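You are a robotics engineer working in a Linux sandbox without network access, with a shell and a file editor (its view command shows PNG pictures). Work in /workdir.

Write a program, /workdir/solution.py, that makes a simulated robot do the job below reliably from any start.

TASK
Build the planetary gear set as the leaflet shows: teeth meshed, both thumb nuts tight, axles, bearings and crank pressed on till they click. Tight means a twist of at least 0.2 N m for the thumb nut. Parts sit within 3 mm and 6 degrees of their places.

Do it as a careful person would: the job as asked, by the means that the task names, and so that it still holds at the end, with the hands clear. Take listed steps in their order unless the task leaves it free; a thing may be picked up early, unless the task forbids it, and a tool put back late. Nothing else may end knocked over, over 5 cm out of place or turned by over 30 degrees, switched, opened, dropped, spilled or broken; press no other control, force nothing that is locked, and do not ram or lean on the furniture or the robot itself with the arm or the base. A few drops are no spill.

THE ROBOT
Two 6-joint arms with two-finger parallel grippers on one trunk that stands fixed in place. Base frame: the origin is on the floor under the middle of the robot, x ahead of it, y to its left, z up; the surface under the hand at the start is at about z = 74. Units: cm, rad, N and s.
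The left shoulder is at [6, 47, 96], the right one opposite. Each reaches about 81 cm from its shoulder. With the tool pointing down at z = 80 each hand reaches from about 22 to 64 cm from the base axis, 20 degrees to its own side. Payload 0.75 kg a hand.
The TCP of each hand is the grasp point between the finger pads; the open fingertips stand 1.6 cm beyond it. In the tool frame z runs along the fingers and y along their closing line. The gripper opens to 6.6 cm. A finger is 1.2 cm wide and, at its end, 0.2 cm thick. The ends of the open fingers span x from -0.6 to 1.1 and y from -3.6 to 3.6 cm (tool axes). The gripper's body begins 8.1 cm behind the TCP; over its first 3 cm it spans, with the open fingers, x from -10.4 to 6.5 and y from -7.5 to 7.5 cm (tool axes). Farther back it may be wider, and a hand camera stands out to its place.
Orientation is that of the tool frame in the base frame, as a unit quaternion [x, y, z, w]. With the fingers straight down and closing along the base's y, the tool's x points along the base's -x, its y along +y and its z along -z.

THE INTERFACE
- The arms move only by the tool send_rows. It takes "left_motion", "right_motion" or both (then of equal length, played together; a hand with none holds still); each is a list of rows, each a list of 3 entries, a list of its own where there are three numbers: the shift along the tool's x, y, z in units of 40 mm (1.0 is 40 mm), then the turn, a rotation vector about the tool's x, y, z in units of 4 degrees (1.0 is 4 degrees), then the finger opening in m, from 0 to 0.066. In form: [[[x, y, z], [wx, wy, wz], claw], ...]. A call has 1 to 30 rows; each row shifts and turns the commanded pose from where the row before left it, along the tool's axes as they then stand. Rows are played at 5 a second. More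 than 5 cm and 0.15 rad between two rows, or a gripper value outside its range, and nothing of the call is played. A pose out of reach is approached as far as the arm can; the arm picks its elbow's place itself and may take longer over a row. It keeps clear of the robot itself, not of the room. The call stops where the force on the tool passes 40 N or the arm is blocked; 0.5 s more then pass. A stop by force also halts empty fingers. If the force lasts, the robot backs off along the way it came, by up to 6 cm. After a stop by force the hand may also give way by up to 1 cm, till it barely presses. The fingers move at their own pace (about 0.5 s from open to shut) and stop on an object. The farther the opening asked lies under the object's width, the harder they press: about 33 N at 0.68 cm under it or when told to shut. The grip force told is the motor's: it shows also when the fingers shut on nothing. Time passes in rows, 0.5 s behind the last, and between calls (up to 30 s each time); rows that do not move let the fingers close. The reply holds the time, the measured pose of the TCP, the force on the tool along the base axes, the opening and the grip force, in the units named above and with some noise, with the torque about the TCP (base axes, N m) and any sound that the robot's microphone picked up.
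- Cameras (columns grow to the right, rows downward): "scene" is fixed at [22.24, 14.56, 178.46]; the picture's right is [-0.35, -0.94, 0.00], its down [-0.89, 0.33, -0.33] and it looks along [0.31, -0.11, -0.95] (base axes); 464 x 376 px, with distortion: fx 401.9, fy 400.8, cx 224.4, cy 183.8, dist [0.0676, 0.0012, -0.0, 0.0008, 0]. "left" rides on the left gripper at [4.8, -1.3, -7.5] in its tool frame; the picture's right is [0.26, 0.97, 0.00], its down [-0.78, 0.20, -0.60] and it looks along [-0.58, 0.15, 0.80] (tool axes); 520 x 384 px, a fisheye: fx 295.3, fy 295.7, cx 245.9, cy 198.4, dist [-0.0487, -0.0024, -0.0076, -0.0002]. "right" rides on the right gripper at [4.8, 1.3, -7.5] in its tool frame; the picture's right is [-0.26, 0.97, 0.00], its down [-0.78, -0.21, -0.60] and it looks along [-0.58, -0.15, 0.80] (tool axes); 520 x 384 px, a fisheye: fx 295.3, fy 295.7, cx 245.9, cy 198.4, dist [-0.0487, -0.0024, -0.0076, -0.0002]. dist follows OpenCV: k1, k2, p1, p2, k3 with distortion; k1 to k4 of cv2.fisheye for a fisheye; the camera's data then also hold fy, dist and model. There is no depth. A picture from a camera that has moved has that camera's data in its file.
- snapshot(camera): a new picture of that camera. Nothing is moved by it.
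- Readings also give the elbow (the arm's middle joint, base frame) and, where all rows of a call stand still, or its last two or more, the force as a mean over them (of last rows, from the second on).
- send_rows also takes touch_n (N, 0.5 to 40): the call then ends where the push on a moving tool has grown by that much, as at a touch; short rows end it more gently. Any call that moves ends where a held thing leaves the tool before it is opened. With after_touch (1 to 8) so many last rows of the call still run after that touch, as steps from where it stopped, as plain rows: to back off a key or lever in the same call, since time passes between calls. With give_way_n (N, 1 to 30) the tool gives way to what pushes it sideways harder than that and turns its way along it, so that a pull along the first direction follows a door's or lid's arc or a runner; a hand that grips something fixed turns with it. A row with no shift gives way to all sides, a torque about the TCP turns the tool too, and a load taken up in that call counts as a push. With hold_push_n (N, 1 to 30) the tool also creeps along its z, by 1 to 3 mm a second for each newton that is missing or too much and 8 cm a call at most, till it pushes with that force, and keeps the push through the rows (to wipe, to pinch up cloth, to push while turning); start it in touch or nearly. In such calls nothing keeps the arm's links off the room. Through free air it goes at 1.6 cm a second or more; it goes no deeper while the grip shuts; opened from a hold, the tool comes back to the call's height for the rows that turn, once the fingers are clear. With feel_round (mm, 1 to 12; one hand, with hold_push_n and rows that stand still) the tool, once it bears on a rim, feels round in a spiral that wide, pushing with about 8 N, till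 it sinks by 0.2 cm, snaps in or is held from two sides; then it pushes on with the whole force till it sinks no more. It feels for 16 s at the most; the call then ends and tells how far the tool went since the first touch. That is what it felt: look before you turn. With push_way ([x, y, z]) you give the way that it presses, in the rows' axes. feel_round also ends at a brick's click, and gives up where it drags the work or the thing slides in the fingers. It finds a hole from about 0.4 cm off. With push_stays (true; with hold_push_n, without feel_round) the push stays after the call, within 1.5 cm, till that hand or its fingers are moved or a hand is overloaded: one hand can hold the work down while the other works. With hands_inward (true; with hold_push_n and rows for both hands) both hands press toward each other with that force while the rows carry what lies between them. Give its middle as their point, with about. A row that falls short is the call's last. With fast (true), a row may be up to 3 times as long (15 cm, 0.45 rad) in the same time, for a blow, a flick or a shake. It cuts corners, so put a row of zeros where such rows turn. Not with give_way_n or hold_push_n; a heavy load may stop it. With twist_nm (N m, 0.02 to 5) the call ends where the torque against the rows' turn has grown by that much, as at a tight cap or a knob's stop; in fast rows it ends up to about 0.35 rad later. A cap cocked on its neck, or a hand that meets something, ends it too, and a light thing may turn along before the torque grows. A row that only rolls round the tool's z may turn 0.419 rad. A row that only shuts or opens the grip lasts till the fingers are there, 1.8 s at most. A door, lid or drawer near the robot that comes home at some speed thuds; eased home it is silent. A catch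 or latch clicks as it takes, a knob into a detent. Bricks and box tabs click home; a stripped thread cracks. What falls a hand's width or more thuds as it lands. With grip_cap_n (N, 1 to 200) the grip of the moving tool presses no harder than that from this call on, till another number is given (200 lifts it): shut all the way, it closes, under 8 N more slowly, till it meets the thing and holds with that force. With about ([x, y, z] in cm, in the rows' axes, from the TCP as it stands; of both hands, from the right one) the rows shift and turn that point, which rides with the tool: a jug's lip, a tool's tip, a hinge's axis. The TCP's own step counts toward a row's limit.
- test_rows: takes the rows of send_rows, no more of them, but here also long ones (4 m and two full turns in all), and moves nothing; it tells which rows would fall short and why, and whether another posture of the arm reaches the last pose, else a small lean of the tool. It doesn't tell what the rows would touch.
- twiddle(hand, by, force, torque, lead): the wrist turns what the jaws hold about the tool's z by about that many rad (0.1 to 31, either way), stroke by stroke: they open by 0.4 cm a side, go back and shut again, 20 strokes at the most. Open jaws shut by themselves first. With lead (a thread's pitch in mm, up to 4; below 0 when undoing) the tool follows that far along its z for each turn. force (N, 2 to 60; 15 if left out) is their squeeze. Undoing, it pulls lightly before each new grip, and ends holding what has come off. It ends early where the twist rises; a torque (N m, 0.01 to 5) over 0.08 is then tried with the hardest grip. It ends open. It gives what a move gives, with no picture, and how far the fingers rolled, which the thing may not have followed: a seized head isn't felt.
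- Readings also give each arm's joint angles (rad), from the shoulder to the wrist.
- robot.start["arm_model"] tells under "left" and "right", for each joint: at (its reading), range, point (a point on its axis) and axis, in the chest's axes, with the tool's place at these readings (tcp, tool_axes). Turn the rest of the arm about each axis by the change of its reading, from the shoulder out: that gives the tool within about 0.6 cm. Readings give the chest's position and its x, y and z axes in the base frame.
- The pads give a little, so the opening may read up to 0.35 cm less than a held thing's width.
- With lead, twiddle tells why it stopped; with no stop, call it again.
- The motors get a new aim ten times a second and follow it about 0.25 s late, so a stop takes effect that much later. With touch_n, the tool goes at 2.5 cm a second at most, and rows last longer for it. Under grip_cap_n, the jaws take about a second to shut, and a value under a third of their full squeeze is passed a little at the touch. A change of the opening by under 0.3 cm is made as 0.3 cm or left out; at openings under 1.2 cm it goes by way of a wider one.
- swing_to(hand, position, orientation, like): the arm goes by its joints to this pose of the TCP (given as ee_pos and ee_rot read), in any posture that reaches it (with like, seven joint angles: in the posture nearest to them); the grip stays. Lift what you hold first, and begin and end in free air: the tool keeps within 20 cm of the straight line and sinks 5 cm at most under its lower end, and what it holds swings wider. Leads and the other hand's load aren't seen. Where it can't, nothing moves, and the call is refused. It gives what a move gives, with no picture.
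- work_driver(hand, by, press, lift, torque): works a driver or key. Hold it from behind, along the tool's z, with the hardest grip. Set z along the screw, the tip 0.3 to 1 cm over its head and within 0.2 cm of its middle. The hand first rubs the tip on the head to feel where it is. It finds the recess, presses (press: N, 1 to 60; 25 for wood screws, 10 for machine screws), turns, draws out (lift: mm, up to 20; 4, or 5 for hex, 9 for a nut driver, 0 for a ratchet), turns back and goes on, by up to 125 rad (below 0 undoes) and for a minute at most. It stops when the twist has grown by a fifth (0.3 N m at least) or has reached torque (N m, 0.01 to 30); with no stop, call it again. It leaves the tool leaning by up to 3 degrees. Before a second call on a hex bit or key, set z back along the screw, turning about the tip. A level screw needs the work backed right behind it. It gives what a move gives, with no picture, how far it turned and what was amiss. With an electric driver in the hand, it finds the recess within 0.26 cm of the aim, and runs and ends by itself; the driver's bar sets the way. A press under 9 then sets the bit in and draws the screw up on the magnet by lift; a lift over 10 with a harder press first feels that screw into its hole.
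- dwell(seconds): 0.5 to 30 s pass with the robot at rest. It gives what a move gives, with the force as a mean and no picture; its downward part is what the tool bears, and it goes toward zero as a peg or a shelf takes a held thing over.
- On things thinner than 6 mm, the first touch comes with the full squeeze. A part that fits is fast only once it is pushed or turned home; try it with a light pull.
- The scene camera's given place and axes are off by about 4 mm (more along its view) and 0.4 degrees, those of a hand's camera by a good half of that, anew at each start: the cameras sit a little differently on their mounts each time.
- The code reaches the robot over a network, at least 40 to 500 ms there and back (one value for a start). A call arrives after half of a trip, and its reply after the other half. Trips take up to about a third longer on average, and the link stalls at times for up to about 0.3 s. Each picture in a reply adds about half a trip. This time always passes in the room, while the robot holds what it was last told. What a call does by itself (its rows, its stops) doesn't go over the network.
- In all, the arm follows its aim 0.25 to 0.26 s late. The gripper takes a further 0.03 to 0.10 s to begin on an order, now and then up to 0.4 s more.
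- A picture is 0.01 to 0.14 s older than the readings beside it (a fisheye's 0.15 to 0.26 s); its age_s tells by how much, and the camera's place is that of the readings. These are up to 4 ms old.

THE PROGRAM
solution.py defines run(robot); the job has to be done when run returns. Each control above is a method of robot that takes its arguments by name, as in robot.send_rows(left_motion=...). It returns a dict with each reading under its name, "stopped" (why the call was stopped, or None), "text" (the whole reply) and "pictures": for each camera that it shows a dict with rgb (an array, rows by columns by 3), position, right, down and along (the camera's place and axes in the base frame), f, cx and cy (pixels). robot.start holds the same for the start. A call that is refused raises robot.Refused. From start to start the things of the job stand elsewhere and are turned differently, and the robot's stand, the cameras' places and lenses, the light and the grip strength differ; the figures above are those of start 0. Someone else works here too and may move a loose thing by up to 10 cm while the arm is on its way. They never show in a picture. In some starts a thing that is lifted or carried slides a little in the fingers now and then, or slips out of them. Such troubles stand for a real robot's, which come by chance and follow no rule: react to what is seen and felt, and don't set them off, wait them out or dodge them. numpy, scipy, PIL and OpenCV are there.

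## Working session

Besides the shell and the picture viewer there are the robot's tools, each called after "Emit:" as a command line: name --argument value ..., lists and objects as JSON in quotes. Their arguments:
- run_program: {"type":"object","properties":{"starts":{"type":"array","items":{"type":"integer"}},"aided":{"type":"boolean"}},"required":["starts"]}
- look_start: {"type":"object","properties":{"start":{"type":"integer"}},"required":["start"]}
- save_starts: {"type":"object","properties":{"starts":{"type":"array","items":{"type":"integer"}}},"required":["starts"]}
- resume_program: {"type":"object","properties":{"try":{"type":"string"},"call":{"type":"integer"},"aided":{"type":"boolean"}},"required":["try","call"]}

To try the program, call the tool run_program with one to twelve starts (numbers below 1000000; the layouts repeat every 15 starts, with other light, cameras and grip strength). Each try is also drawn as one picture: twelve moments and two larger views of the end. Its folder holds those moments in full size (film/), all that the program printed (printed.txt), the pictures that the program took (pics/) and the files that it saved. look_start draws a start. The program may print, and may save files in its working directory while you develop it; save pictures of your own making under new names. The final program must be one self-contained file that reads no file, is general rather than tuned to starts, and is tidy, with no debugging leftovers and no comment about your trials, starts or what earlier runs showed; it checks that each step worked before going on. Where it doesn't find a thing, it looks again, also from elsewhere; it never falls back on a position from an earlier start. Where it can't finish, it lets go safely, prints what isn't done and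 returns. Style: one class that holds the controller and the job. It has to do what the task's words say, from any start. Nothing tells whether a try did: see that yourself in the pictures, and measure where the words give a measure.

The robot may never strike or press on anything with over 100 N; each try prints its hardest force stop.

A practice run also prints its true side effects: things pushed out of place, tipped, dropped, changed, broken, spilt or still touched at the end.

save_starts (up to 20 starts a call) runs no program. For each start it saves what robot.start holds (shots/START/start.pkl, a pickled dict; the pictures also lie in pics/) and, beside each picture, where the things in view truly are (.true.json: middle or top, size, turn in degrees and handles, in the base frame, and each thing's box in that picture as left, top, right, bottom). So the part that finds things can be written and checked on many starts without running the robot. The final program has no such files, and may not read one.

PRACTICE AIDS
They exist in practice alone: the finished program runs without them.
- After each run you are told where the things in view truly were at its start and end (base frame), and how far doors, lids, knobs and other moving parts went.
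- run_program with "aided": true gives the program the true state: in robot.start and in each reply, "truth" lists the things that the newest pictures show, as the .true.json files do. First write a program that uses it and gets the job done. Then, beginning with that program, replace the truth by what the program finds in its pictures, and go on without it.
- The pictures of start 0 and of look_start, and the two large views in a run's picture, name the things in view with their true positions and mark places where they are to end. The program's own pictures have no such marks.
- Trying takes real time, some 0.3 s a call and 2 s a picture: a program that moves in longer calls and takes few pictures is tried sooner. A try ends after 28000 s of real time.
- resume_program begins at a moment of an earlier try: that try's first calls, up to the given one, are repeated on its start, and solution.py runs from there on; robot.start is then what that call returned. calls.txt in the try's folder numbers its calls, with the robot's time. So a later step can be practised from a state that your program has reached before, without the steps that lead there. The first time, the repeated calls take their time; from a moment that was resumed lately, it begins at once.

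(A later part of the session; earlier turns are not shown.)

```bash
cd /workdir; cat src/d_control.py
```

```text
class GearSetBuilder:
    """The controller of both arms and the job."""

    def __init__(self, robot):
        self.robot = robot
        self.reply = robot.start
        self.aim = {hand: self.reading(hand) for hand in SHOULDER}
        self.claw = {hand: OPEN for hand in SHOULDER}
        self.lead = {hand: np.zeros(6) for hand in SHOULDER}
        self.sag = {hand: np.array([0, -0.009, 0, 0, 0, 0]) for hand in SHOULDER}
        self.given_mount = {hand: inverse(self.reading(hand)) @ camera_pose(robot.start["pictures"][hand])
                            for hand in SHOULDER}
        self.mount = dict(self.given_mount)
        self.joint_error = {hand: np.zeros(6) for hand in SHOULDER}
        self.place_error = {hand: np.zeros(3) for hand in SHOULDER}
        self.wood = {}
        self.clicks = 0
        self.scene_error = np.zeros(3)
        self.front = BENCH[1, 0]
        self.parts = []
        self.plate = None

    # ------------------------------------------------------------ moving

    def reading(self, hand):
        """The tool's pose as the motors tell it."""
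        return pose(self.reply[hand + "_ee_pos"], Rotation.from_quat(self.reply[hand + "_ee_rot"]).as_matrix())

    def motor_joints(self, hand, reading):
        joints = arm_joints(hand, reading)
        return np.array(self.reply[hand + "_joint angles"])[[0, 1, 3, 4, 5, 6]] if joints is None else joints

    def corrected(self, hand, reading):
        """Where the tool truly is at a reading."""
        joints = self.motor_joints(hand, reading) + self.joint_error[hand]
        return shifted(arm_pose(hand, joints), self.place_error[hand])

    def tool(self, hand):
        return self.corrected(hand, self.reading(hand))

    def tips(self, hand):
        return apply(self.tool(hand), TIPS)

    def opening(self, hand):
        return self.reply[hand + "_gripper_width"]

    def joints_for(self, hand, tool):
        """What the motors read when the tool truly has that pose, or None."""
        joints = arm_joints(hand, shifted(tool, -self.place_error[hand]))
        return None if joints is None else joints - self.joint_error[hand]

    def strain(self, hand, tool):
        return strain_of(self.joints_for(hand, tool))

    def joints(self, hand):
        return self.motor_joints(hand, self.reading(hand))

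    def note(self, hand, reply, aim=None):
        """Takes in a reply; without an aim, the commanded pose is now the measured one."""
        self.reply = reply
        self.clicks += any(sound in str(reply.get("heard", "")) for sound in ("snap", "click"))
        self.aim[hand] = self.reading(hand) if aim is None else aim
        if aim is None:
            self.lead[hand] = np.clip(-self.sag[hand], -DEAD_BAND, DEAD_BAND)
        return reply

    def play(self, hand, aims, rest=0, **options):
        """Sends the commanded pose through a list of poses, with still rows after them."""
        aims = [step for start, end in zip([self.aim[hand], *aims], aims) for step in bridged(start, end)]
        aims += [aims[-1] if aims else self.aim[hand]] * rest
        for first in range(0, len(aims), 30):
            rows, last = [], self.aim[hand]
            for aim in aims[first:first + 30]:
                step = inverse(last) @ aim
                rows.append([np.round(step[:3, 3] / 4, 7).tolist(),
                             np.round(np.degrees(turn_vector(step[:3, :3])) / 4, 7).tolist(), self.claw[hand] / 100])
                last = aim
            reply = self.robot.send_rows(**{hand + "_motion": rows}, **options)
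            self.note(hand, reply, None if reply["stopped"] else last)
            if reply["stopped"]:
                break
        return self.reply

    def drive(self, hand, path, rest=0, free=True, load=0.0, **options):
        """Takes the joints along a path, commanding each ahead of it by its sag and its friction.

        A move in free air shows the sag anew; load is a further offset at the path's end.
        """
        aims, last = [], self.joints(hand)
        whole = np.abs(np.diff([last, *path], axis=0)).sum(axis=0)
        for count, joints in enumerate(path, 1):
            pull = np.clip((joints - last) / np.minimum(0.002, whole / len(path) + 1e-9), -1, 1)
            behind = np.maximum(0.85 * DEAD_BAND - np.sign(pull) * self.lead[hand], 0)
            self.lead[hand] = self.lead[hand] + pull * behind
            command = joints + self.sag[hand] + self.lead[hand] + load * count / len(path)
            aims.append(arm_pose(hand, command))
            last = joints
        reply = self.play(hand, aims, rest, **options)
        if free and not reply["stopped"]:
            self.sag[hand] = command - self.lead[hand] - self.joints(hand)
        return reply

    def go(self, hand, goal, pace=3.5, **options):
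        """Moves the tool straight to a pose, by pace cm a row at the most."""
        start, now, end = self.tool(hand), self.joints(hand), self.joints_for(hand, goal)
        if end is None:
            raise RuntimeError("a pose is out of reach")
        rows = 1.5 * max(np.linalg.norm(goal[:3, 3] - start[:3, 3]) / pace, np.abs(end - now).max() / 0.11,
                         np.linalg.norm(difference(goal, start)[3:]) / 0.1)
        ways = np.linspace(0, 1, int(np.ceil(max(rows, 1))) + 1)[1:]
        path = []
        for way in ways ** 2 * (3 - 2 * ways):
            between = now + way * (end - now)
            axes = arm_pose(hand, between + self.joint_error[hand])[:3, :3]
            joints = self.joints_for(hand, pose(start[:3, 3] + way * (goal[:3, 3] - start[:3, 3]), axes))
            path.append(between if joints is None else joints)
        path = np.array(path)
        still = np.abs(path - now).max(axis=0) < 0.003
        path[:, still] = now[still]
        return self.drive(hand, path, **options)

    def jacobian(self, hand, point):
        """How a point of the tool moves (cm per rad) and the tool turns with each joint."""
        joints = self.joints(hand) + self.joint_error[hand]
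        here = arm_pose(hand, joints) @ pose(point)
        return np.stack([difference(arm_pose(hand, joints + 1e-5 * unit) @ pose(point), here) / 1e-5
                         for unit in np.eye(6)], axis=1)

    def nudge(self, hand, shift, yaw, point=TIPS, wiggle=0.02):
        """Moves a point of the tool a short way with the fewest joints, rolling to and fro to keep them loose."""
        slopes, step = self.jacobian(hand, point), np.zeros(6)
        step[FINE_JOINTS] = np.linalg.solve(slopes[np.ix_([0, 1, 2, 5], FINE_JOINTS)], np.r_[shift, yaw])
        slight = np.abs(step) * np.linalg.norm(slopes[:3], axis=0) < 0.025
        slight[1] |= abs(shift[2]) < 0.1
        slight[5] = False
        step[slight & (step * self.lead[hand] < 0)] = 0
        path = self.joints(hand) + np.outer([0.3, 0.6, 0.85, 1.0], step)
        path[:, 5] += wiggle * np.array([1, 0, -1, 0])
        return self.drive(hand, path)

    def push(self, hand, force, point=TIPS, wiggle=0.0):
        """Presses a point of the tool straight down on what it touches; gives the point's height."""
        torque = -force * self.jacobian(hand, point)[2] / 100
        self.lead[hand] = np.clip(torque / 1.5, -1, 1) * 0.85 * DEAD_BAND
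        before = self.motor_joints(hand, self.aim[hand])
        command = self.joints(hand) + self.sag[hand] + self.lead[hand] + torque / STIFFNESS
        path = before + np.outer([0.35, 0.7, 1, 1, 1, 1], command - before)
        path[:, 5] += wiggle * np.array([0.5, 1, 0, -1, -0.5, 0])
        self.play(hand, [arm_pose(hand, joints) for joints in path])
        return apply(self.tool(hand), point)[2]

    def roll(self, hand, angle, pace=0.4, **options):
        """Turns the tool about its own axis, by pace rad a row at the most."""
        angles = np.linspace(0, angle, int(abs(angle) / pace) + 2)[1:]
        return self.play(hand, [self.aim[hand] @ upright(0, 0, 0, part) for part in angles], **options)

    def grip(self, hand, opening, **options):
        self.claw[hand] = float(np.clip(opening, 0, OPEN))
        self.play(hand, [], rest=1, **options)
        return self.opening(hand)

    # ------------------------------------------------------------ looking

    def look(self, camera):
        """A new view; that of a hand knows the tool's pose and leaves out its own fingers."""
        if camera != "scene":
            self.play(camera, [], rest=1)
        picture = self.robot.snapshot(camera=camera)["pictures"][camera]
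        if camera == "scene":
            view = make_view(picture, shifted(camera_pose(picture), self.scene_error))
        else:
            reading = camera_pose(picture) @ inverse(self.given_mount[camera])
            tool = self.corrected(camera, reading)
            view = make_view(picture, tool @ self.mount[camera])
            view.update(reading=reading, tool=tool, rim=view["blind"])
            view["blind"] = view["rim"] | paint_fingers(view, self.mount[camera], self.opening(camera))
        if self.wood.get(camera) is None:
            self.wood[camera] = wood_colour(view)
        if self.wood[camera] is not None:
            view["wood"] = self.wood[camera]
        return view

    def outlook(self, hand, place, height, turned=0.0, tilt=0, back=0.0):
        """The most upright pose within reach, with the fingertips at a height, whose camera faces a place."""
        azimuth = bearing(hand, place) + turned
        tools = [hand_pose(np.r_[place[:2], height] - heading(azimuth) * ((height - place[2]) * np.tan(lean + 0.35) + back),
                           azimuth, lean) for lean in np.radians(np.arange(tilt, 52, 3))]
        return min(tools, key=lambda tool: max(self.strain(hand, tool), 0.8))

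    def hidden(self, view, part):
        """The pixels where other parts may stand before a part."""
        mask = np.zeros_like(view["blind"])
        eye = view["eye"][:3, 3]
        for other in self.parts:
            before = np.linalg.norm(other.frame[:3, 3] - eye) < np.linalg.norm(part.frame[:3, 3] - eye)
            same = other.kind == part.kind and apart(other.frame[:3, 3], part.frame[:3, 3]) < 2.5
            if before and not same and not other.lost and other.kind not in ("plate", "rack"):
                paint(view, SHAPES[other.kind], other.frame, mask)
        return mask

    def spot(self, view, part, slack, search=0, rise=0.1, lean=0.005, phase=True, share=0.55):
        """Fits a part to a view, trying every phase of its teeth; tells the share of its edges found."""
        pitch = TOOTH_PITCH.get(part.kind, 0)
        spread = [slack, slack, rise, lean, lean, 0.1 * slack if part.kind in ("plate", "bridge") else pitch + EXACT]
        blind = self.hidden(view, part)
        fits = [fit_part(view, SHAPES[part.kind], part.frame @ upright(0, 0, 0, pitch * k / 4), spread, search, blind)
                for k in range(4 if pitch and phase else 1)]
        frame, found, count, _ = max(fits, key=lambda fit: fit[1])
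        self.trace("spot", part.kind, found, count, 10 * difference(frame, part.frame)[:3], np.degrees(difference(frame, part.frame)[3:]))
        if found > share and count >= 12:
            part.frame = frame
        return found > share and count >= 12

    def assembly(self):
        """The (shape, frame) pairs that are fast on the plate, and those that lie on it with some play."""
        axles = [part.frame[:3, 3] for part in self.parts if part.built and part.kind == "axle"]
        holes = [(circle(0.4, *hole[:2], 14), PLATE_TOP, "dark") for hole in AXLES
                 if all(apart(axle, apply(self.plate.frame, hole)) > 1 for axle in axles)]
        fast = [(dict(SHAPES["plate"], marks=holes), self.plate.frame)]
        fast += [(SHAPES["post"], self.plate.frame @ pose(post)) for post in POSTS]
        loose = []
        for part in self.parts:
            if part.built:
                (loose if part.kind in PLAYING else fast).append((SHAPES[part.kind], part.frame))
                if part.kind == "sun":
                    fast.append((SHAPES["shaft"], part.frame))
        return fast, loose

    def put_plate(self, frame):
        """Notes a new frame of the plate, and with it of all that is built on it."""
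        change = frame @ inverse(self.plate.frame)
        for part in self.parts:
            if part.built or part is self.plate:
                part.frame = change @ part.frame

    def spot_plate(self, view, doubt=PLATE_DOUBT, search=8):
        """Fits the plate and what is fast on it to a view; gives the doubt that is left, or None."""
        blind = np.zeros_like(view["blind"])
        for part in self.parts:
            if part is not self.plate and part.kind != "rack" and not part.built:
                paint(view, SHAPES[part.kind], part.frame, blind)
        edges = joint_outline(view, *self.assembly(), self.plate.frame)
        frame, share, count, left = fit_edges(view, lambda _: edges, self.plate.frame, doubt, search, blind)
        self.trace("spot", "plate", share, count, 10 * difference(frame, self.plate.frame)[:3], np.degrees(difference(frame, self.plate.frame)[3:]), 10 * np.sqrt(np.diag(left))[:3])
        self.debug = edges, blind, left
        if share < 0.5 or count < 25:
            return None
        self.put_plate(frame)
        return left

    # ------------------------------------------------------------ setting up

    def find_fingers(self, hand):
        """Takes the camera's true place on the hand from where it shows the open fingers against the table."""
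        points, tangents = finger_outline(hand)
        colours = np.full(len(points), "dark", object)
        for x, y in ((46, 50), (42, 35), (50, 42), (42, 20)):
            self.travel(hand, hand_pose([x, -y * MIRROR[hand], 92], 0))
            view = self.look(hand)
            view.update(eye=self.given_mount[hand], blind=view["rim"])
            frame, share, _, _ = fit_edges(view, lambda _: (points, tangents, colours), np.eye(4),
                                           np.diag(np.square([0.4] * 3 + [EXACT] * 3)), search=20)
            self.trace("spot", "fingers", share, 10 * frame[:3, 3])
            if share > 0.75:
                self.mount[hand] = inverse(frame) @ self.given_mount[hand]
                return
        raise RuntimeError(f"the {hand} camera doesn't show its own fingers")

    def fit_joints(self, sights):
        """Fits the errors of the joints' readings to sights (hand, reading, plate in the tool frame, weights)."""
        def misses(x):
            errors = dict(zip(SHOULDER, x[3:].reshape(2, 9)))
            out = [error / [.02, .02, .02, .06, .04, .08, .3, .3, .4] for error in errors.values()]
            for hand, reading, seen, weights in sights:
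                tool = shifted(arm_pose(hand, self.motor_joints(hand, reading) + errors[hand][:6]), errors[hand][6:])
                out.append(weights @ difference(tool @ seen, upright(x[0], x[1], TABLE, x[2])))
            return np.concatenate(out)

        start = np.r_[self.plate.frame[:2, 3], yaw_of(self.plate.frame), np.zeros(18)]
        fit = least_squares(misses, start, loss="soft_l1", f_scale=2)
        for hand, error in zip(SHOULDER, fit.x[3:].reshape(2, 9)):
            self.joint_error[hand], self.place_error[hand] = error[:6], error[6:]
        self.plate.frame = upright(fit.x[0], fit.x[1], TABLE, fit.x[2])
        self.trace("joints", np.sqrt(np.mean(fit.fun[18:] ** 2)), 1000 * fit.x[3:9], 10 * fit.x[9:12], 1000 * fit.x[12:18], 10 * fit.x[18:])

    def calibrate(self):
        """Learns the arms' errors from views of the plate in various postures."""
        wide = np.diag(np.square([1.5, 1.5, 1.5, 0.08, 0.08, 0.1]))
        play = np.diag(np.square([0.07] * 3 + [0.004] * 3))
        stands = [(92, 0, 0, 0), (88, 0.5, 0, 2), (88, -0.5, 0, 2), (87, 0, 25, -3), (87, 0, 0, 6),
                  (96, 0.25, 10, 0), (96, -0.25, 10, 0), (90, 0, 15, 3)]
        sights = []
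        for hand in SHOULDER:
            count = 0
            for stand in stands:
                self.travel(hand, self.outlook(hand, self.plate.frame[:3, 3], *stand))
                view = self.look(hand)
                left = self.spot_plate(view, wide, 20 if count > 1 else 48)
                if left is not None:
                    weights = np.linalg.inv(np.linalg.cholesky(left + play))
                    sights.append((hand, view["reading"], inverse(view["tool"]) @ self.plate.frame, weights))
                    self.fit_joints(sights)
                    count += 1
                if count == 5:
                    break
            self.park(hand)
            if count < 3:
                raise RuntimeError(f"the {hand} camera doesn't show the base plate well")

    def loose(self, kind):
        return [part for part in self.parts if part.kind == kind and not part.built]

    def others(self, part):
        return [other for other in self.parts if other is not part]

    def sighted(self, view, kind):
        """The frames at which a view shows loose parts of a kind; a hand's view must show their edges too."""
        taken = [part for part in self.parts if (part.kind != kind or part.built) and not part.lost
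                 and not (kind == "sun" and part.kind in ("rack", "axle", "bearing"))]
        for frame, likeness in sightings(view, kind, TABLE + (RACK[kind][0][2] if kind in RACK else 0)):
            sure = likeness > 0.45
            if likeness > 0.3 and "tool" in view:
                trial = new_part(kind, frame)
                sure = self.spot(view, trial, 0.5, 5, share=0.7)
                frame = upright(*trial.frame[:2, 3], frame[2, 3], yaw_of(trial.frame))
            if sure and room(kind, frame, taken) > -0.6:
                yield frame

    def take_stock(self, view):
        """Brings the places of the loose parts up to date with a view."""
        for kind, count in KIT.items():
            missing = count - sum(part.kind == kind for part in self.parts)
            parts = [part for part in self.loose(kind) if part.lost or ("tool" in view and part is not self.plate)]
            if not (missing or parts) or ("tool" not in view and SHAPES[kind]["radius"] < 1.8):
                continue
            frames = list(self.sighted(view, kind))
            frames.sort(key=lambda frame: min([99] + [apart(frame[:3, 3], part.frame[:3, 3]) for part in self.loose(kind)]))
            for frame in frames:
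                near = [part for part in self.loose(kind) if apart(part.frame[:3, 3], frame[:3, 3]) < 2.5]
                if not near and missing:
                    self.parts.append(new_part(kind, frame))
                    missing -= 1
                    continue
                gone = [part for part in parts if part.lost or count == 1]
                fitting = [part for part in parts if any(part is one for one in near or gone)]
                if fitting:
                    part = min(fitting, key=lambda part: apart(part.frame[:3, 3], frame[:3, 3]))
                    self.trace("stock", kind, 10 * (frame[:2, 3] - part.frame[:2, 3]))
                    part.frame, part.lost = frame, False
                    parts = [other for other in parts if other is not part]
        self.plate = next(iter(self.loose("plate")), None)
        if self.loose("sun") and not self.loose("rack") and "tool" in view:
            rack = rack_frame(view, self.loose("sun")[0].frame)
            if rack is not None:
                self.parts.append(new_part("rack", rack))
                self.parts += [new_part(kind, rack @ pose(at)) for kind in ("axle", "bearing") for at in RACK[kind]]

    def search(self, hands, done, least=0):
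        """Takes stock from one outlook after another, at least so many a hand, till done() holds."""
        for hand in hands:
            self.claw[hand] = OPEN
            for count, (x, y) in enumerate(((48, 20), (48, 42), (62, 32), (44, 4), (62, 12), (60, 52), (68, 38))):
                if count >= least and done():
                    break
                self.travel(hand, self.outlook(hand, np.array([x, -y * MIRROR[hand], TABLE]), 95))
                view = self.look(hand)
                self.take_stock(view)
                self.front = min(self.front, table_front(view))
                self.trace("front", table_front(view))
            self.park(hand)
        return done()

    def unseen(self, kinds):
        return [kind for kind in kinds if len(self.loose(kind)) < KIT.get(kind, 1)]

    def set_up(self):
        """Finds all parts and learns the errors of the arms and the cameras."""
        self.take_stock(self.look("scene"))
        for hand in SHOULDER:
            self.find_fingers(hand)
            self.park(hand)
        self.take_stock(self.look("scene"))
        if self.plate is None and not self.search(SHOULDER, lambda: self.plate is not None):
            raise RuntimeError("the base plate is nowhere to be seen")
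        before = self.plate.frame[:3, 3]
        self.calibrate()
        self.scene_error = self.plate.frame[:3, 3] - before
        for part in self.others(self.plate):
            part.frame = shifted(part.frame, self.scene_error)
        self.front = BENCH[1, 0]
        self.search(["left"], lambda: not self.unseen(["ring", "bridge", "planet"]), least=3)
        self.search(["right"], lambda: not self.unseen([*KIT, "rack"]), least=4)
        if self.unseen([*KIT, "rack"]) and not self.search(SHOULDER, lambda: not self.unseen([*KIT, "rack"])):
            raise RuntimeError("not to be seen: " + ", ".join(self.unseen([*KIT, "rack"])))
```

```bash
cd /workdir; cat src/e_hand.py src/f_site.py
```

```text
    # ------------------------------------------------------------ planning

    def best_pose(self, hand, part, held, frame, yaws, spread):
        """The tool's pose that has a held part at a frame, turned by the best of the yaws, and its merit."""
        points = hand_points(hand, min(GRIPS[part.kind][1] + spread, OPEN))
        others = [other for other in self.parts if other is not part and apart(other.frame[:3, 3], frame[:3, 3]) < 22]
        best = None, -np.inf
        for yaw in yaws:
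            tool = frame @ upright(0, 0, 0, yaw) @ inverse(held)
            askew = abs(wrap(np.arctan2(-tool[0, 1], tool[1, 1]) - bearing(hand, tool[:3, 3])))
            cost = 0.5 * askew ** 2 + 0.06 * (180 - lean_of(tool))
            if askew < 2.0 and 8 - cost > best[1]:
                high = raised(tool, max(SAFE - apply(tool, TIPS)[2], 0))
                cost += max(self.strain(hand, tool), self.strain(hand, high))
            if askew < 2.0 and 8 - cost > best[1]:
                merit = 10 * min(clearance(apply(tool, points), others), 0.8) - cost
                best = (tool, merit) if merit > best[1] else best
        return best

    def best_hold(self, hand, part, goal):
        """The hold that serves best both to take a part and to have it at a goal, and its merit."""
        best = None, -np.inf
        for held in holds_of(part.kind, off_middle=hand == "left"):
            if 8 - 0.06 * (180 - lean_of(held)) > best[1]:
                merit = min(self.best_pose(hand, part, held, frame, yaws_of(part.kind), spread)[1]
                            for frame, spread in ((part.frame, 1.8), (goal, 1.0)))
                best = (held, merit) if merit > best[1] else best
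        return best

    def passing_place(self, part, goal):
        """A free place on the table where the left hand can put a part and the right hand take it to a goal."""
        places = [upright(x, y) for x in np.arange(self.front + 3, 54, 1.5) for y in np.arange(-8, 14, 1.5)]
        places = [place for place in places if room(part.kind, place, self.others(part)) > 1.5]
        places.sort(key=lambda place: max(apart(place[:3, 3], shoulder) + 3 * MIRROR[hand]
                                          for hand, shoulder in SHOULDER.items()))
        best, origin = (None, None, 0.0), part.frame
        for place in places[:24:3]:
            held, merit = self.best_hold("left", part, place)
            part.frame = place
            merit = min(merit, self.best_hold("right", part, goal)[1])
            part.frame = origin
            best = (place, held, merit) if merit > best[2] else best
        return best

    # ------------------------------------------------------------ handling

    def load(self, hand):
        return self.reply[hand + "_force"][2]

    def travel(self, hand, goal, height=SAFE):
        """Goes to a pose by way of a safe height of the fingertips."""
        tool = self.tool(hand)
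        far = apart(tool[:3, 3], goal[:3, 3]) > 1.5 or np.linalg.norm(difference(goal, tool)[3:]) > 0.3
        for stage in (tool, goal) if far else ():
            lack = height - apply(stage, TIPS)[2]
            if lack > 0.5:
                stage = raised(stage, lack)
                while self.strain(hand, stage) > 1.5 and apart(stage[:3, 3], SHOULDER[hand]) > 45:
                    stage = shifted(stage, -0.5 * heading(bearing(hand, stage[:3, 3])))
                self.go(hand, stage)
        self.go(hand, goal, pace=2.5)

    def park(self, hand):
        self.travel(hand, hand_pose([32, -46 * MIRROR[hand], 94], 0))

    def come_down(self, hand, place, point=TIPS, within=0.1):
        """Brings a point of the tool down to a place, in steps that correct its way."""
        for _ in range(7):
            miss = place - apply(self.tool(hand), point)
            if miss[2] > -within and np.hypot(*miss[:2]) < 0.2:
                break
            self.nudge(hand, np.r_[miss[:2], min(miss[2] * (0.55 if miss[2] < -0.3 else 0.7), 0)], 0, point)
        return place - apply(self.tool(hand), point)

    def rub_in(self, hand, held, mouth, depth=0.25, force=4.0, wiggle=0.03, tries=16):
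        """Lowers a held part into a mouth; while it bears on the rim, it is rubbed toward and round the middle."""
        sag, free, rubs = self.sag[hand], self.load(hand), 0
        for _ in range(tries + 10):
            miss = difference(mouth, self.tool(hand) @ held)
            if miss[2] > depth or rubs > tries:
                break
            load = self.load(hand) - free
            side = miss[:2]
            if load > 1.5 and miss[2] > -0.25:
                rubs += 1
                side = side + 0.018 * max(rubs - 4, 0) * heading(1.1 * rubs)[:2]
                side *= np.clip(np.linalg.norm(side), 0.1, 0.2) / (np.linalg.norm(side) + 1e-9)
            down = np.clip((force - load) / 15, 0, 0.25) if miss[2] > -0.45 else -0.55 * miss[2]
            self.nudge(hand, np.r_[side, -down], np.clip(miss[5], -0.05, 0.05), held[:3, 3], wiggle)
            miss = -difference(mouth, self.tool(hand) @ held)
            self.trace("rub", 10 * miss[:3] @ rot_z(bearing(hand, mouth[:3, 3])), np.degrees(miss[3:]), self.reply[hand + "_force"])
        self.sag[hand] = sag
        return miss[2] > depth

    def slide_down(self, hand, point, height, wiggle=0.04):
        """Runs a part that is on its way in down to a height, working it loose where it sticks."""
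        line, free, tries = self.tool(hand), 1.5, 0
        start = apply(line, point)[2]
        while tries < 5:
            now = apply(self.tool(hand), point)[2]
            if now > height + 0.3 and self.load(hand) - free < 5:
                self.go(hand, raised(line, max(now - 1.2, height + 0.05) - start), pace=0.4, free=False)
            else:
                self.push(hand, 3 + tries, point, wiggle * (1 + 0.5 * tries))
            after = apply(self.tool(hand), point)[2]
            self.trace("slide", 10 * (apply(self.tool(hand), point) - np.r_[apply(line, point)[:2], height]), self.reply[hand + "_force"])
            tries += after > now - 0.05
            if after < height + (0.35 if tries else 0.12):
                break
        return after - height

    def press_home(self, hand, clicks, point=TIPS, most=33):
        """Presses harder and harder till there have been more clicks than so many."""
        for force in range(8, 60, 6):
            if self.clicks > clicks or self.reply["stopped"] or (force > 8 and self.load(hand) > most):
                break
            z = self.push(hand, force, point)
            self.trace("press", force, z, self.reply[hand + "_force"], self.clicks)
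        self.push(hand, 0, point)
        return self.clicks > clicks

    def take(self, hand, part, held):
        """Grips a part and lifts it off; gives its pose in the tool frame, or None."""
        width = GRIPS[part.kind][1]
        self.claw[hand] = OPEN
        for far in (True, False):
            tool = self.best_pose(hand, part, held, upright(*part.frame[:3, 3], yaw_of(part.frame)), yaws_of(part.kind), 1.8)[0]
            above = max(TABLE + 9 - apply(tool, TIPS)[2], 5) if far else 1.2
            self.travel(hand, raised(tool, above))
            if not self.spot(self.look(hand), part, 1.0 if far else 0.4, 24 if far else 8):
                return None
            self.claw[hand] = min(width + 1.8, OPEN)
        spot = apply(inverse(held), TIPS)
        yaw = yaw_of(part.frame) if part.kind == "bridge" else yaw_of(self.tool(hand) @ held)
        miss = self.come_down(hand, apply(upright(*part.frame[:3, 3], yaw), spot))
        self.grip(hand, 0)
        self.trace("gripped", 10 * miss, self.opening(hand))
        seen = inverse(self.tool(hand)) @ part.frame
        seen[1, 3] = held[1, 3]
        seen[:3, :3] = turn(np.cross(seen[:3, 2], seen[:3, 2] * [1, 0, 1])) @ seen[:3, :3]
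        if part.kind == "bridge":
            seen[:3, :3] = turn(np.cross(seen[:3, 0], seen[:3, 0] * [1, 0, 1])) @ seen[:3, :3]
        self.go(hand, raised(self.tool(hand), 2.5), pace=0.6, free=False)
        return seen

    def release(self, hand, part, held):
        part.frame = self.tool(hand) @ held
        self.grip(hand, GRIPS[part.kind][1] + 1.0)
        self.go(hand, raised(self.tool(hand), 2.5), pace=0.8, free=False)

    def set_down(self, hand, part, held, frame):
        """Stands a held part on the table."""
        tool = self.best_pose(hand, part, held, frame, yaws_of(part.kind), 1.0)[0]
        self.travel(hand, raised(tool, 1.0))
        self.come_down(hand, apply(tool, TIPS) + 0.1 * UP)
        self.push(hand, 1.5)
        self.release(hand, part, held)
        part.frame = upright(*part.frame[:2, 3], TABLE, yaw_of(part.frame))

    def draw_nearer(self, hand, part):
        """Hooks the fingertips into the bridge's pocket and draws it toward the shoulder, into the hand's reach."""
        start = part.frame[:3, 3]
        azimuth = bearing(hand, start)
        way = apart(start, SHOULDER[hand]) - 50
        shifts = [-way * heading(azimuth + turned) for turned in (0, -0.25, 0.25, -0.5, 0.5)]
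        shift = max(shifts, key=lambda shift: min(2, *(room(part.kind, shifted(part.frame, share * shift),
                                                            self.others(part)) for share in (0.25, 0.5, 0.75, 1))))
        tilt = min(np.radians(np.arange(20, 47, 2)),
                   key=lambda tilt: 3 * tilt + self.strain(hand, hand_pose(start + 0.5 * UP, azimuth, tilt)))
        self.claw[hand] = OPEN
        for above, slack, search in ((7.0, 1.0, 24), (2.5, 0.4, 8)):
            back = 0.5 * (above - 2.5) * heading(azimuth)
            self.travel(hand, hand_pose(part.frame[:3, 3] + above * UP - back, azimuth, tilt))
            if not self.spot(self.look(hand), part, slack, search):
                return False
        self.grip(hand, 0)
        self.come_down(hand, part.frame[:3, 3] + 0.75 * UP + 0.25 * heading(azimuth))
        self.trace("hook", self.tips(hand) - part.frame[:3, 3], self.reply[hand + "_force"])
        low = hand_pose(np.r_[self.tips(hand)[:2], TABLE + 0.7], azimuth, tilt)
        for share in (0.1, 0.4, 0.7, 1.0):
            self.go(hand, shifted(low, share * shift), pace=0.8)
            self.trace("draw", self.tips(hand), self.reply[hand + "_force"])
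        self.go(hand, raised(self.tool(hand), 3), pace=1)
        part.frame = shifted(part.frame, shift * (1 - 0.5 / way))
        return True

    def measure_plate(self, view, doubt=PLATE_DOUBT):
        """Fits the plate to a view, if need be from farther off; gives the doubt that is left."""
        for scale, search in ((1, 8), (16, 30), (50, 60)):
            left = self.spot_plate(view, doubt * scale, search)
            if left is not None:
                return left
        raise RuntimeError("the base plate isn't where it was")

    def level_plate(self):
        self.put_plate(upright(*self.plate.frame[:2, 3], TABLE, yaw_of(self.plate.frame)))

    def hover(self, hand, part, held, seat, mouth, yaws):
        """Holds a part over its seat on the plate, and measures both; gives the part's pose in the tool frame."""
        self.level_plate()
        tool = raised(self.best_pose(hand, part, held, self.plate.frame @ seat, yaws, 1.0)[0], mouth - seat[2, 3] + 1.2)
        doubt = PLATE_DOUBT
        for back, aside in ((5, 6), (5, -6)) if part.kind == "bridge" else ((0, 0),):
            self.travel(hand, shifted(tool, (back * tool[:3, 0] + aside * tool[:3, 1]) * [1, 1, 0]))
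            view = self.look(hand)
            part.frame = view["tool"] @ held
            doubt = self.measure_plate(view, doubt) + PLATE_DOUBT / 100
        self.spot(view, part, 0.07, rise=0.15, lean=0.02, phase=False)
        return inverse(view["tool"]) @ part.frame

    # ------------------------------------------------------------ bringing the plate within reach

    def plate_state(self):
        return np.r_[self.plate.frame[:2, 3], yaw_of(self.plate.frame)]

    def site_fault(self, states):
        """By how much the plate's posts lie beyond the upright right hand, or its corners over the table's edge."""
        farthest = np.abs(plate_points(states, POSTS) - complex(*SHOULDER["right"][:2])).max(axis=-1)
        return np.maximum(farthest - UPRIGHT_REACH, self.front - plate_points(states, PLATE_CORNERS).real.min(axis=-1))

    def plan_pulls(self, count=5000):
        """Tries series of pulls at the posts; gives the best one's first post and goal, and the ways of its pulls."""
        draw, shoulder = np.random.default_rng(0).uniform, complex(*SHOULDER["right"][:2])
        azimuth = draw(0.45, 0.85, count)
        middle = shoulder + draw(47, 55, count) * np.exp(1j * azimuth)
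        axis = POSTS[0, 0] * np.exp(1j * (azimuth + draw(-2.6, -1.0, count)))
        axis *= np.sign((axis * np.exp(-1j * self.plate_state()[2])).real)
        side = np.sign(draw(-1, 1, count))
        states, cost, ways, plans = np.tile(self.plate_state(), (count, 1)), np.zeros(count), [], []
        gaps = {id(part): np.full(count, 9.0) for part in self.others(self.plate) if part.kind not in RACK}
        for number in range(3):
            post = states[:, 0] + 1j * states[:, 1] + side * POSTS[0, 0] * np.exp(1j * states[:, 2])
            goal = post + (middle + side * axis - post) * np.minimum(draw(0.4, 1.6 + number, count), 1.1)
            first = first if number else (side, goal)
            ways.append(pulled(states, side, goal))
            states, side, far = ways[-1][:, -1], -side, np.abs(post - shoulder)
            cost = cost + 1 + 0.03 * np.abs(goal - post) + 0.1 * np.maximum(far - UPRIGHT_REACH, 0) + 99 * (far > 69)
            cost += 10 * np.maximum(self.front - plate_points(ways[-1], PLATE_CORNERS).real.min(axis=(1, 2)), 0)
            total = cost + 10 * np.maximum(self.site_fault(states) + 0.8, 0)
            for part in self.others(self.plate):
                if id(part) in gaps:
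                    gaps[id(part)] = np.minimum(gaps[id(part)], plate_gap(ways[-1], part))
                    lack = np.maximum(CLEAR - gaps[id(part)], 0)
                    total += 2.5 * (lack > 0) if part.kind in SMALL else 3 * lack ** 2
            best = np.argmin(total)
            plans.append((total[best], int(first[0][best] < 0), first[1][best], [way[best] for way in ways]))
        self.trace("plan", [round(plan[0], 1) for plan in plans])
        return min(plans, key=lambda plan: plan[0])[1:]

    def put_aside(self, part, ways):
        """Moves a small part to a free place off the plate's ways."""
        def worth(place):
            free = min(room(part.kind, place, self.others(part)), plate_gap(np.vstack(ways), new_part(part.kind, place)) - 1)
            return min(free, 3.5) - 0.03 * apart(place[:3, 3], part.frame[:3, 3])

        span = [other.frame[1, 3] for other in self.parts]
        places = [upright(x, y) for x in np.arange(self.front + 3.5, 62) for y in np.arange(min(span) - 2, -10)
                  if 36 < apart([x, y], SHOULDER["right"]) < UPRIGHT_REACH - 1]
        place = max(places, key=worth)
        held = self.pick("right", part, place)
        self.set_down("right", part, held, place)

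    def pull(self, index, goal):
        """Draws the plate over the table by one of its posts."""
        hand, post = "right", new_part("post", self.plate.frame @ pose(POSTS[index]))
        end = upright(goal.real, goal.imag, TABLE, yaw_of(post.frame))
        held = self.best_hold(hand, post, end)[0]
        self.claw[hand] = 3.0
        tool = self.best_pose(hand, post, held, post.frame, yaws_of("post"), 1.8)[0]
        self.travel(hand, raised(tool, POST_TOP + 1 - GRIPS["post"][0]))
        self.measure_plate(self.look(hand))
        spot = apply(self.plate.frame, POSTS[index] + GRIPS["post"][0] * UP)
        self.go(hand, shifted(tool, spot + 1.0 * UP - apply(tool, TIPS)), pace=1.5)
        self.come_down(hand, spot, within=0.2)
        if abs(self.grip(hand, 0) - GRIPS["post"][1]) < 0.4:
            self.go(hand, shifted(self.tool(hand), (end[:3, 3] - spot) * [1, 1, 0]), pace=0.8, free=False, rest=1)
            self.trace("pulled", self.tips(hand) - end[:3, 3], self.reply[hand + "_force"])
            reached = self.tips(hand)[:2] @ [1, 1j]
            x, y, yaw = pulled(self.plate_state()[None], 1 - 2 * index, reached)[0, -1]
            self.put_plate(upright(x, y, TABLE, yaw))
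            self.push(hand, 0)
        self.grip(hand, 3.0)
        self.go(hand, raised(self.tool(hand), 6), pace=1.5)
        self.claw[hand] = OPEN
        self.travel(hand, self.outlook(hand, self.plate.frame[:3, 3], 90))
        view = self.look(hand)
        for frame, likeness in sightings(view, "plate")[:1]:
            self.trace("blob", likeness, frame[:2, 3] - self.plate.frame[:2, 3], np.degrees(wrap(yaw_of(frame) - yaw_of(self.plate.frame), np.pi)))
        before = self.plate.frame
        for turned in (0, 0.15, -0.15, 0.3, -0.3):
            self.put_plate(before @ pose(POSTS[index]) @ upright(0, 0, 0, turned) @ pose(-POSTS[index]))
            if self.spot_plate(view, np.diag(np.square([0.8, 0.8, 0.15, 0.01, 0.01, 0.1])), 16) is not None:
                break
        self.measure_plate(view)
        self.level_plate()
        self.trace("plate", self.plate_state() * [1, 1, 57.3], "off by", np.degrees(yaw_of(self.plate.frame) - yaw_of(before)), self.site_fault(self.plate_state()))
        self.take_stock(view)

    def bring_plate_near(self):
        for _ in range(9):
            if self.site_fault(self.plate_state()) < 0:
                return
            index, goal, ways = self.plan_pulls()
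            for part in self.others(self.plate):
                if part.kind in SMALL and plate_gap(ways[0], part) < CLEAR:
                    self.put_aside(part, ways)
            self.pull(index, goal)
        raise RuntimeError("the base plate can't be brought within reach")

    def pick(self, hand, part, goal):
        for _ in range(3):
            held = self.take(hand, part, self.best_hold(hand, part, goal)[0])
            if held is not None:
                return held
            part.lost = True
            self.travel(hand, self.outlook(hand, part.frame[:3, 3], 95))
            self.take_stock(self.look(hand))
            if part.lost and not self.search([hand], lambda: not part.lost):
                break
        raise RuntimeError("the " + part.kind + " can't be found")
```

```bash
cd /workdir; cat devrun.py build.py off.py plan.py; cat solution.py
```

```text
"""Logging proxy, checkpoints."""
import pickle, time, numpy as np, glob, copy, os
np.set_printoptions(precision=2,suppress=True,linewidth=200)
class Proxy:
    def __init__(s,robot,n0=0):
        s.r=robot; s.start=robot.start; s.Refused=robot.Refused; s.n=n0; s.f=open('log.pkl','wb'); pickle.dump(('start',0,{},robot.start),s.f); s.last=robot.start
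    def __getattr__(s,name):
        def call(**kw):
            try: r=getattr(s.r,name)(**kw)
            except s.r.Refused as e:
                pickle.dump((name,s.n,kw,str(e)),s.f); raise
            s.n+=1; s.last=r; pickle.dump((name,s.n,kw,r),s.f); s.f.flush(); return r
        return call
def load(run):
    out=[]; f=open(glob.glob(f'/workdir/runs/{run}*/log.pkl')[0],'rb')
    while True:
        try: out.append(pickle.load(f))
        except EOFError: return out
def state(b): return {k:v for k,v in b.__dict__.items() if k!='robot' and not callable(v)}
def checkpoint(b,name):
    pickle.dump((b.robot.n,state(b)),open(f'ck_{name}.pkl','wb')); say('CHECKPOINT',name,b.robot.n)
def restore(cls,robot,run,name):
    n,st=pickle.load(open(glob.glob(f'/workdir/runs/{run}*/ck_{name}.pkl')[0],'rb'))
    b=cls.__new__(cls); b.__dict__.update(st); b.robot=Proxy(robot,n); return b
def say(*a):
    with open('say.txt','a') as f: print(*a,file=f)
def extra(r):
    return ' | '.join(l for l in r['text'].split('\n') if not l.startswith(('t:','left_','right_','chest','left joints','right joints')))
def truth(b,name=None):
    r=b.robot.snapshot(camera='scene'); return [t for t in r['truth'] if name is None or t['name']==name]
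def tr(T,name): return [t for t in T if t['name']==name]
def show(b,h,tag,ref=None):
    r=b.reply; t=b.tips(h); say(tag,'tips',t if ref is None else t-ref,'aim-meas',(b.aim[h]-b.reading(h))[:3,3],'F',np.array(r[h+'_force']),'T',r[h+'_ft_torque'],'w',r[h+'_gripper_width'],r[h+'_grip_force'],r['stopped'] or '',extra(r)[:300])

def tracer(b):
    b.trace=lambda *a: say('   ',*[np.round(x,1) if isinstance(x,(np.ndarray,list)) else round(x,2) if isinstance(x,float) else x for x in a],extra(b.reply)[:150] if a[0]!='spot' else '')
KIND={'gear set base':'plate','planet gear':'planet','ring gear':'ring','sun gear':'sun','bridge bar':'bridge','spacer sleeve':'sleeve','shaft collar':'collar','planet axle':'axle','ball bearing':'bearing','thumb nut':'nut'}
"""gear.py: with traces (dev); final.py: without."""
import glob,re
s=''.join(open(f).read() for f in sorted(glob.glob('/workdir/src/*.py')))
open('/workdir/gear.py','w').write(s+'\n\nGearSetBuilder.trace = lambda self, *words: None\n')
open('/workdir/final.py','w').write(''.join(l for l in s.splitlines(True) if not l.strip().startswith(('self.trace(','self.debug'))))
"""Offline helpers: views of a run, overlays."""
import sys; sys.path.insert(0,'/workdir')
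import gear; from gear import *
from devrun import *
from mont import mont
import pickle,glob
class Dummy:
    def __init__(s,start): s.start=start; s.Refused=Exception
def builder(run,ck):
    n,st=pickle.load(open(glob.glob(f'/workdir/runs/{run}*/ck_{ck}.pkl')[0],'rb'))
    b=GearSetBuilder.__new__(GearSetBuilder); b.__dict__.update(st); return b
def views_of(run,b):
    out=[]; last=None
    for name,n,kw,r in load(run):
        if name!='snapshot':
            if isinstance(r,dict) and 'left_ee_pos' in r: last=r
            continue
        cam=kw['camera']; p=r['pictures'][cam]
        def mk(cam=cam,p=p,last=last,n=n):
            b.reply=last
            if cam=='scene': v=make_view(p,camera_pose(p))
            else:
                reading=camera_pose(p)@inverse(b.given_mount[cam]); tool=b.corrected(cam,reading)
                v=make_view(p,tool@b.mount[cam]); v.update(reading=reading,tool=tool,rim=v['blind'])
                v['blind']=v['rim']|paint_fingers(v,b.mount[cam],last[cam+'_gripper_width'])
            w=b.wood.get(cam); v['wood']=wood_colour(v) if w is None else w; v['raw']=p['rgb']; v['cam']=cam; v['n']=n
            return v
        out.append(mk)
    return out
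def overlay(v,items,size=None,k=5,at=None,dots=True):
    """items: list of (part, frame)"""
    c=pixels_of(v,apply(items[0][1],[0,0,items[0][0]['height']/2]) if at is None else at)
    if size is None:
        m=paint(v,*items[0]); ys,xs=np.nonzero(m); size=int(max(np.ptp(xs),np.ptp(ys))/2+10) if len(xs) else 40
    k=min(k,200/size)
    A=np.array([[-k,0,k*(c[0]+size)],[0,-k,k*(c[1]+size)]]) if v['cam']!='scene' else np.array([[k,0,k*(size-c[0])],[0,k,k*(size-c[1])]])
    im=cv2.warpAffine(np.ascontiguousarray(v['raw'][...,::-1]),A,(int(2*size*k),)*2,flags=cv2.INTER_CUBIC)
    for part,f in items if dots else ():
        P,T,C=outline(v,part,f)
        for u in pixels_of(v,apply(f,P))@A[:,:2].T+A[:,2]:
            if np.all(np.abs(u)<5000): cv2.circle(im,(int(u[0]*16),int(u[1]*16)),14,(255,0,255) if part['colour'] in('green','yellow') else (0,255,0),-1,cv2.LINE_AA,4)
    return im
def refine(views,guesses,make,p0,spread=(1,1,1e-3,1e-4,1e-4,.3),steps=None):
    """shared shape parameters by least squares on edge offsets"""
    p=np.array(p0,float); fr=[fit_part(v,make(p),g,spread,search=20)[0] for v,g in zip(views,guesses)]
    for it in range(6):
        JJ=np.eye(len(p))*1.0; Jr=np.zeros(len(p)); rs=[]
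        for i,v in enumerate(views):
            part=make(p); fr[i],share,n,_=fit_part(v,part,fr[i],spread)
            P,T,C=outline(v,part,fr[i]); pix,nr=edge_pixels(v,inverse(v['eye'])@fr[i],P,T)
            ok=sample(cv2.dilate(v['blind'],np.ones((5,5),np.uint8)),pix,255)==0; P,C,pix,nr=P[ok],C[ok],pix[ok],nr[ok]
            off,found=find_edges(v,C,pix,nr,3); cols=[]
            for j in range(len(p)):
                q=p.copy(); q[j]+=0.02; P2,T2,C2=outline(v,make(q),fr[i]); pix2=pixels_of(v,apply(fr[i],P2))
                d=np.linalg.norm(P[:,None]-P2[None],axis=2); m=d.argmin(1); cols.append(((pix2[m]-pix)*nr).sum(1)/0.02*(d.min(1)<0.035))
            J=np.array(cols).T; W=apply(fr[i],P)
            N=np.stack([((pixels_of(v,W+1e-3*a)-pix)*nr).sum(1)/1e-3 for a in np.eye(3)[:2]],1)
            w=np.sqrt(found/(1+(off/0.8)**2)**2); J,N,r=J*w[:,None],N*w[:,None],off*w
            Pn=np.eye(len(r))-N@np.linalg.pinv(N); JJ+=J.T@Pn@J; Jr+=J.T@Pn@r; rs.append(np.median(np.abs(off[found])))
        p+=np.clip(np.linalg.solve(JJ,Jr),-.15,.15)
    return p,fr,np.array(rs)
def draw_plate(v,b,k=2):
    edges,blind,info=b.debug
    im=cv2.resize(np.ascontiguousarray(v['raw'][...,::-1]),None,fx=k,fy=k,interpolation=cv2.INTER_CUBIC)
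    bl=cv2.dilate(v['blind']|blind,np.ones((5,5),np.uint8)); pix=pixels_of(v,apply(b.plate.frame,edges[0]))
    for u,ok in zip(pix,sample(bl,pix,255)==0):
        if ok: cv2.circle(im,tuple(int(x) for x in (u*k+(k-1)/2)*16),16,(0,255,0),-1,cv2.LINE_AA,4)
    return cv2.rotate(im,cv2.ROTATE_180)
from off import *
import time
b=builder('032_start0','setup'); b.trace=print; t=time.time()
i,g,ways=b.plan_pulls(); print(i,g,[w[-1]*[1,1,57.3] for w in ways],time.time()-t)
print([(p.kind,round(plate_gap(np.vstack(ways),p),1)) for p in b.others(b.plate) if p.kind not in RACK])
V=views_of('032_start0',b)
for m in V:
    v=m()
    if v['cam']!='scene':
        r=rack_frame(v,b.loose('sun')[0].frame); print(v['cam'],v['n'],table_front(v),None if r is None else round(np.degrees(yaw_of(r))),end=' | ')
import sys; sys.path.insert(0,'/workdir')
from gear import *
from devrun import *
def run(robot):
    b=GearSetBuilder(Proxy(robot)); tracer(b)
    b.set_up(); b.look('scene'); checkpoint(b,'setup')
    say('front',b.front,b.scene_error)
    for p in b.parts: say(p.kind,p.frame[:2,3],round(np.degrees(yaw_of(p.frame))))
```

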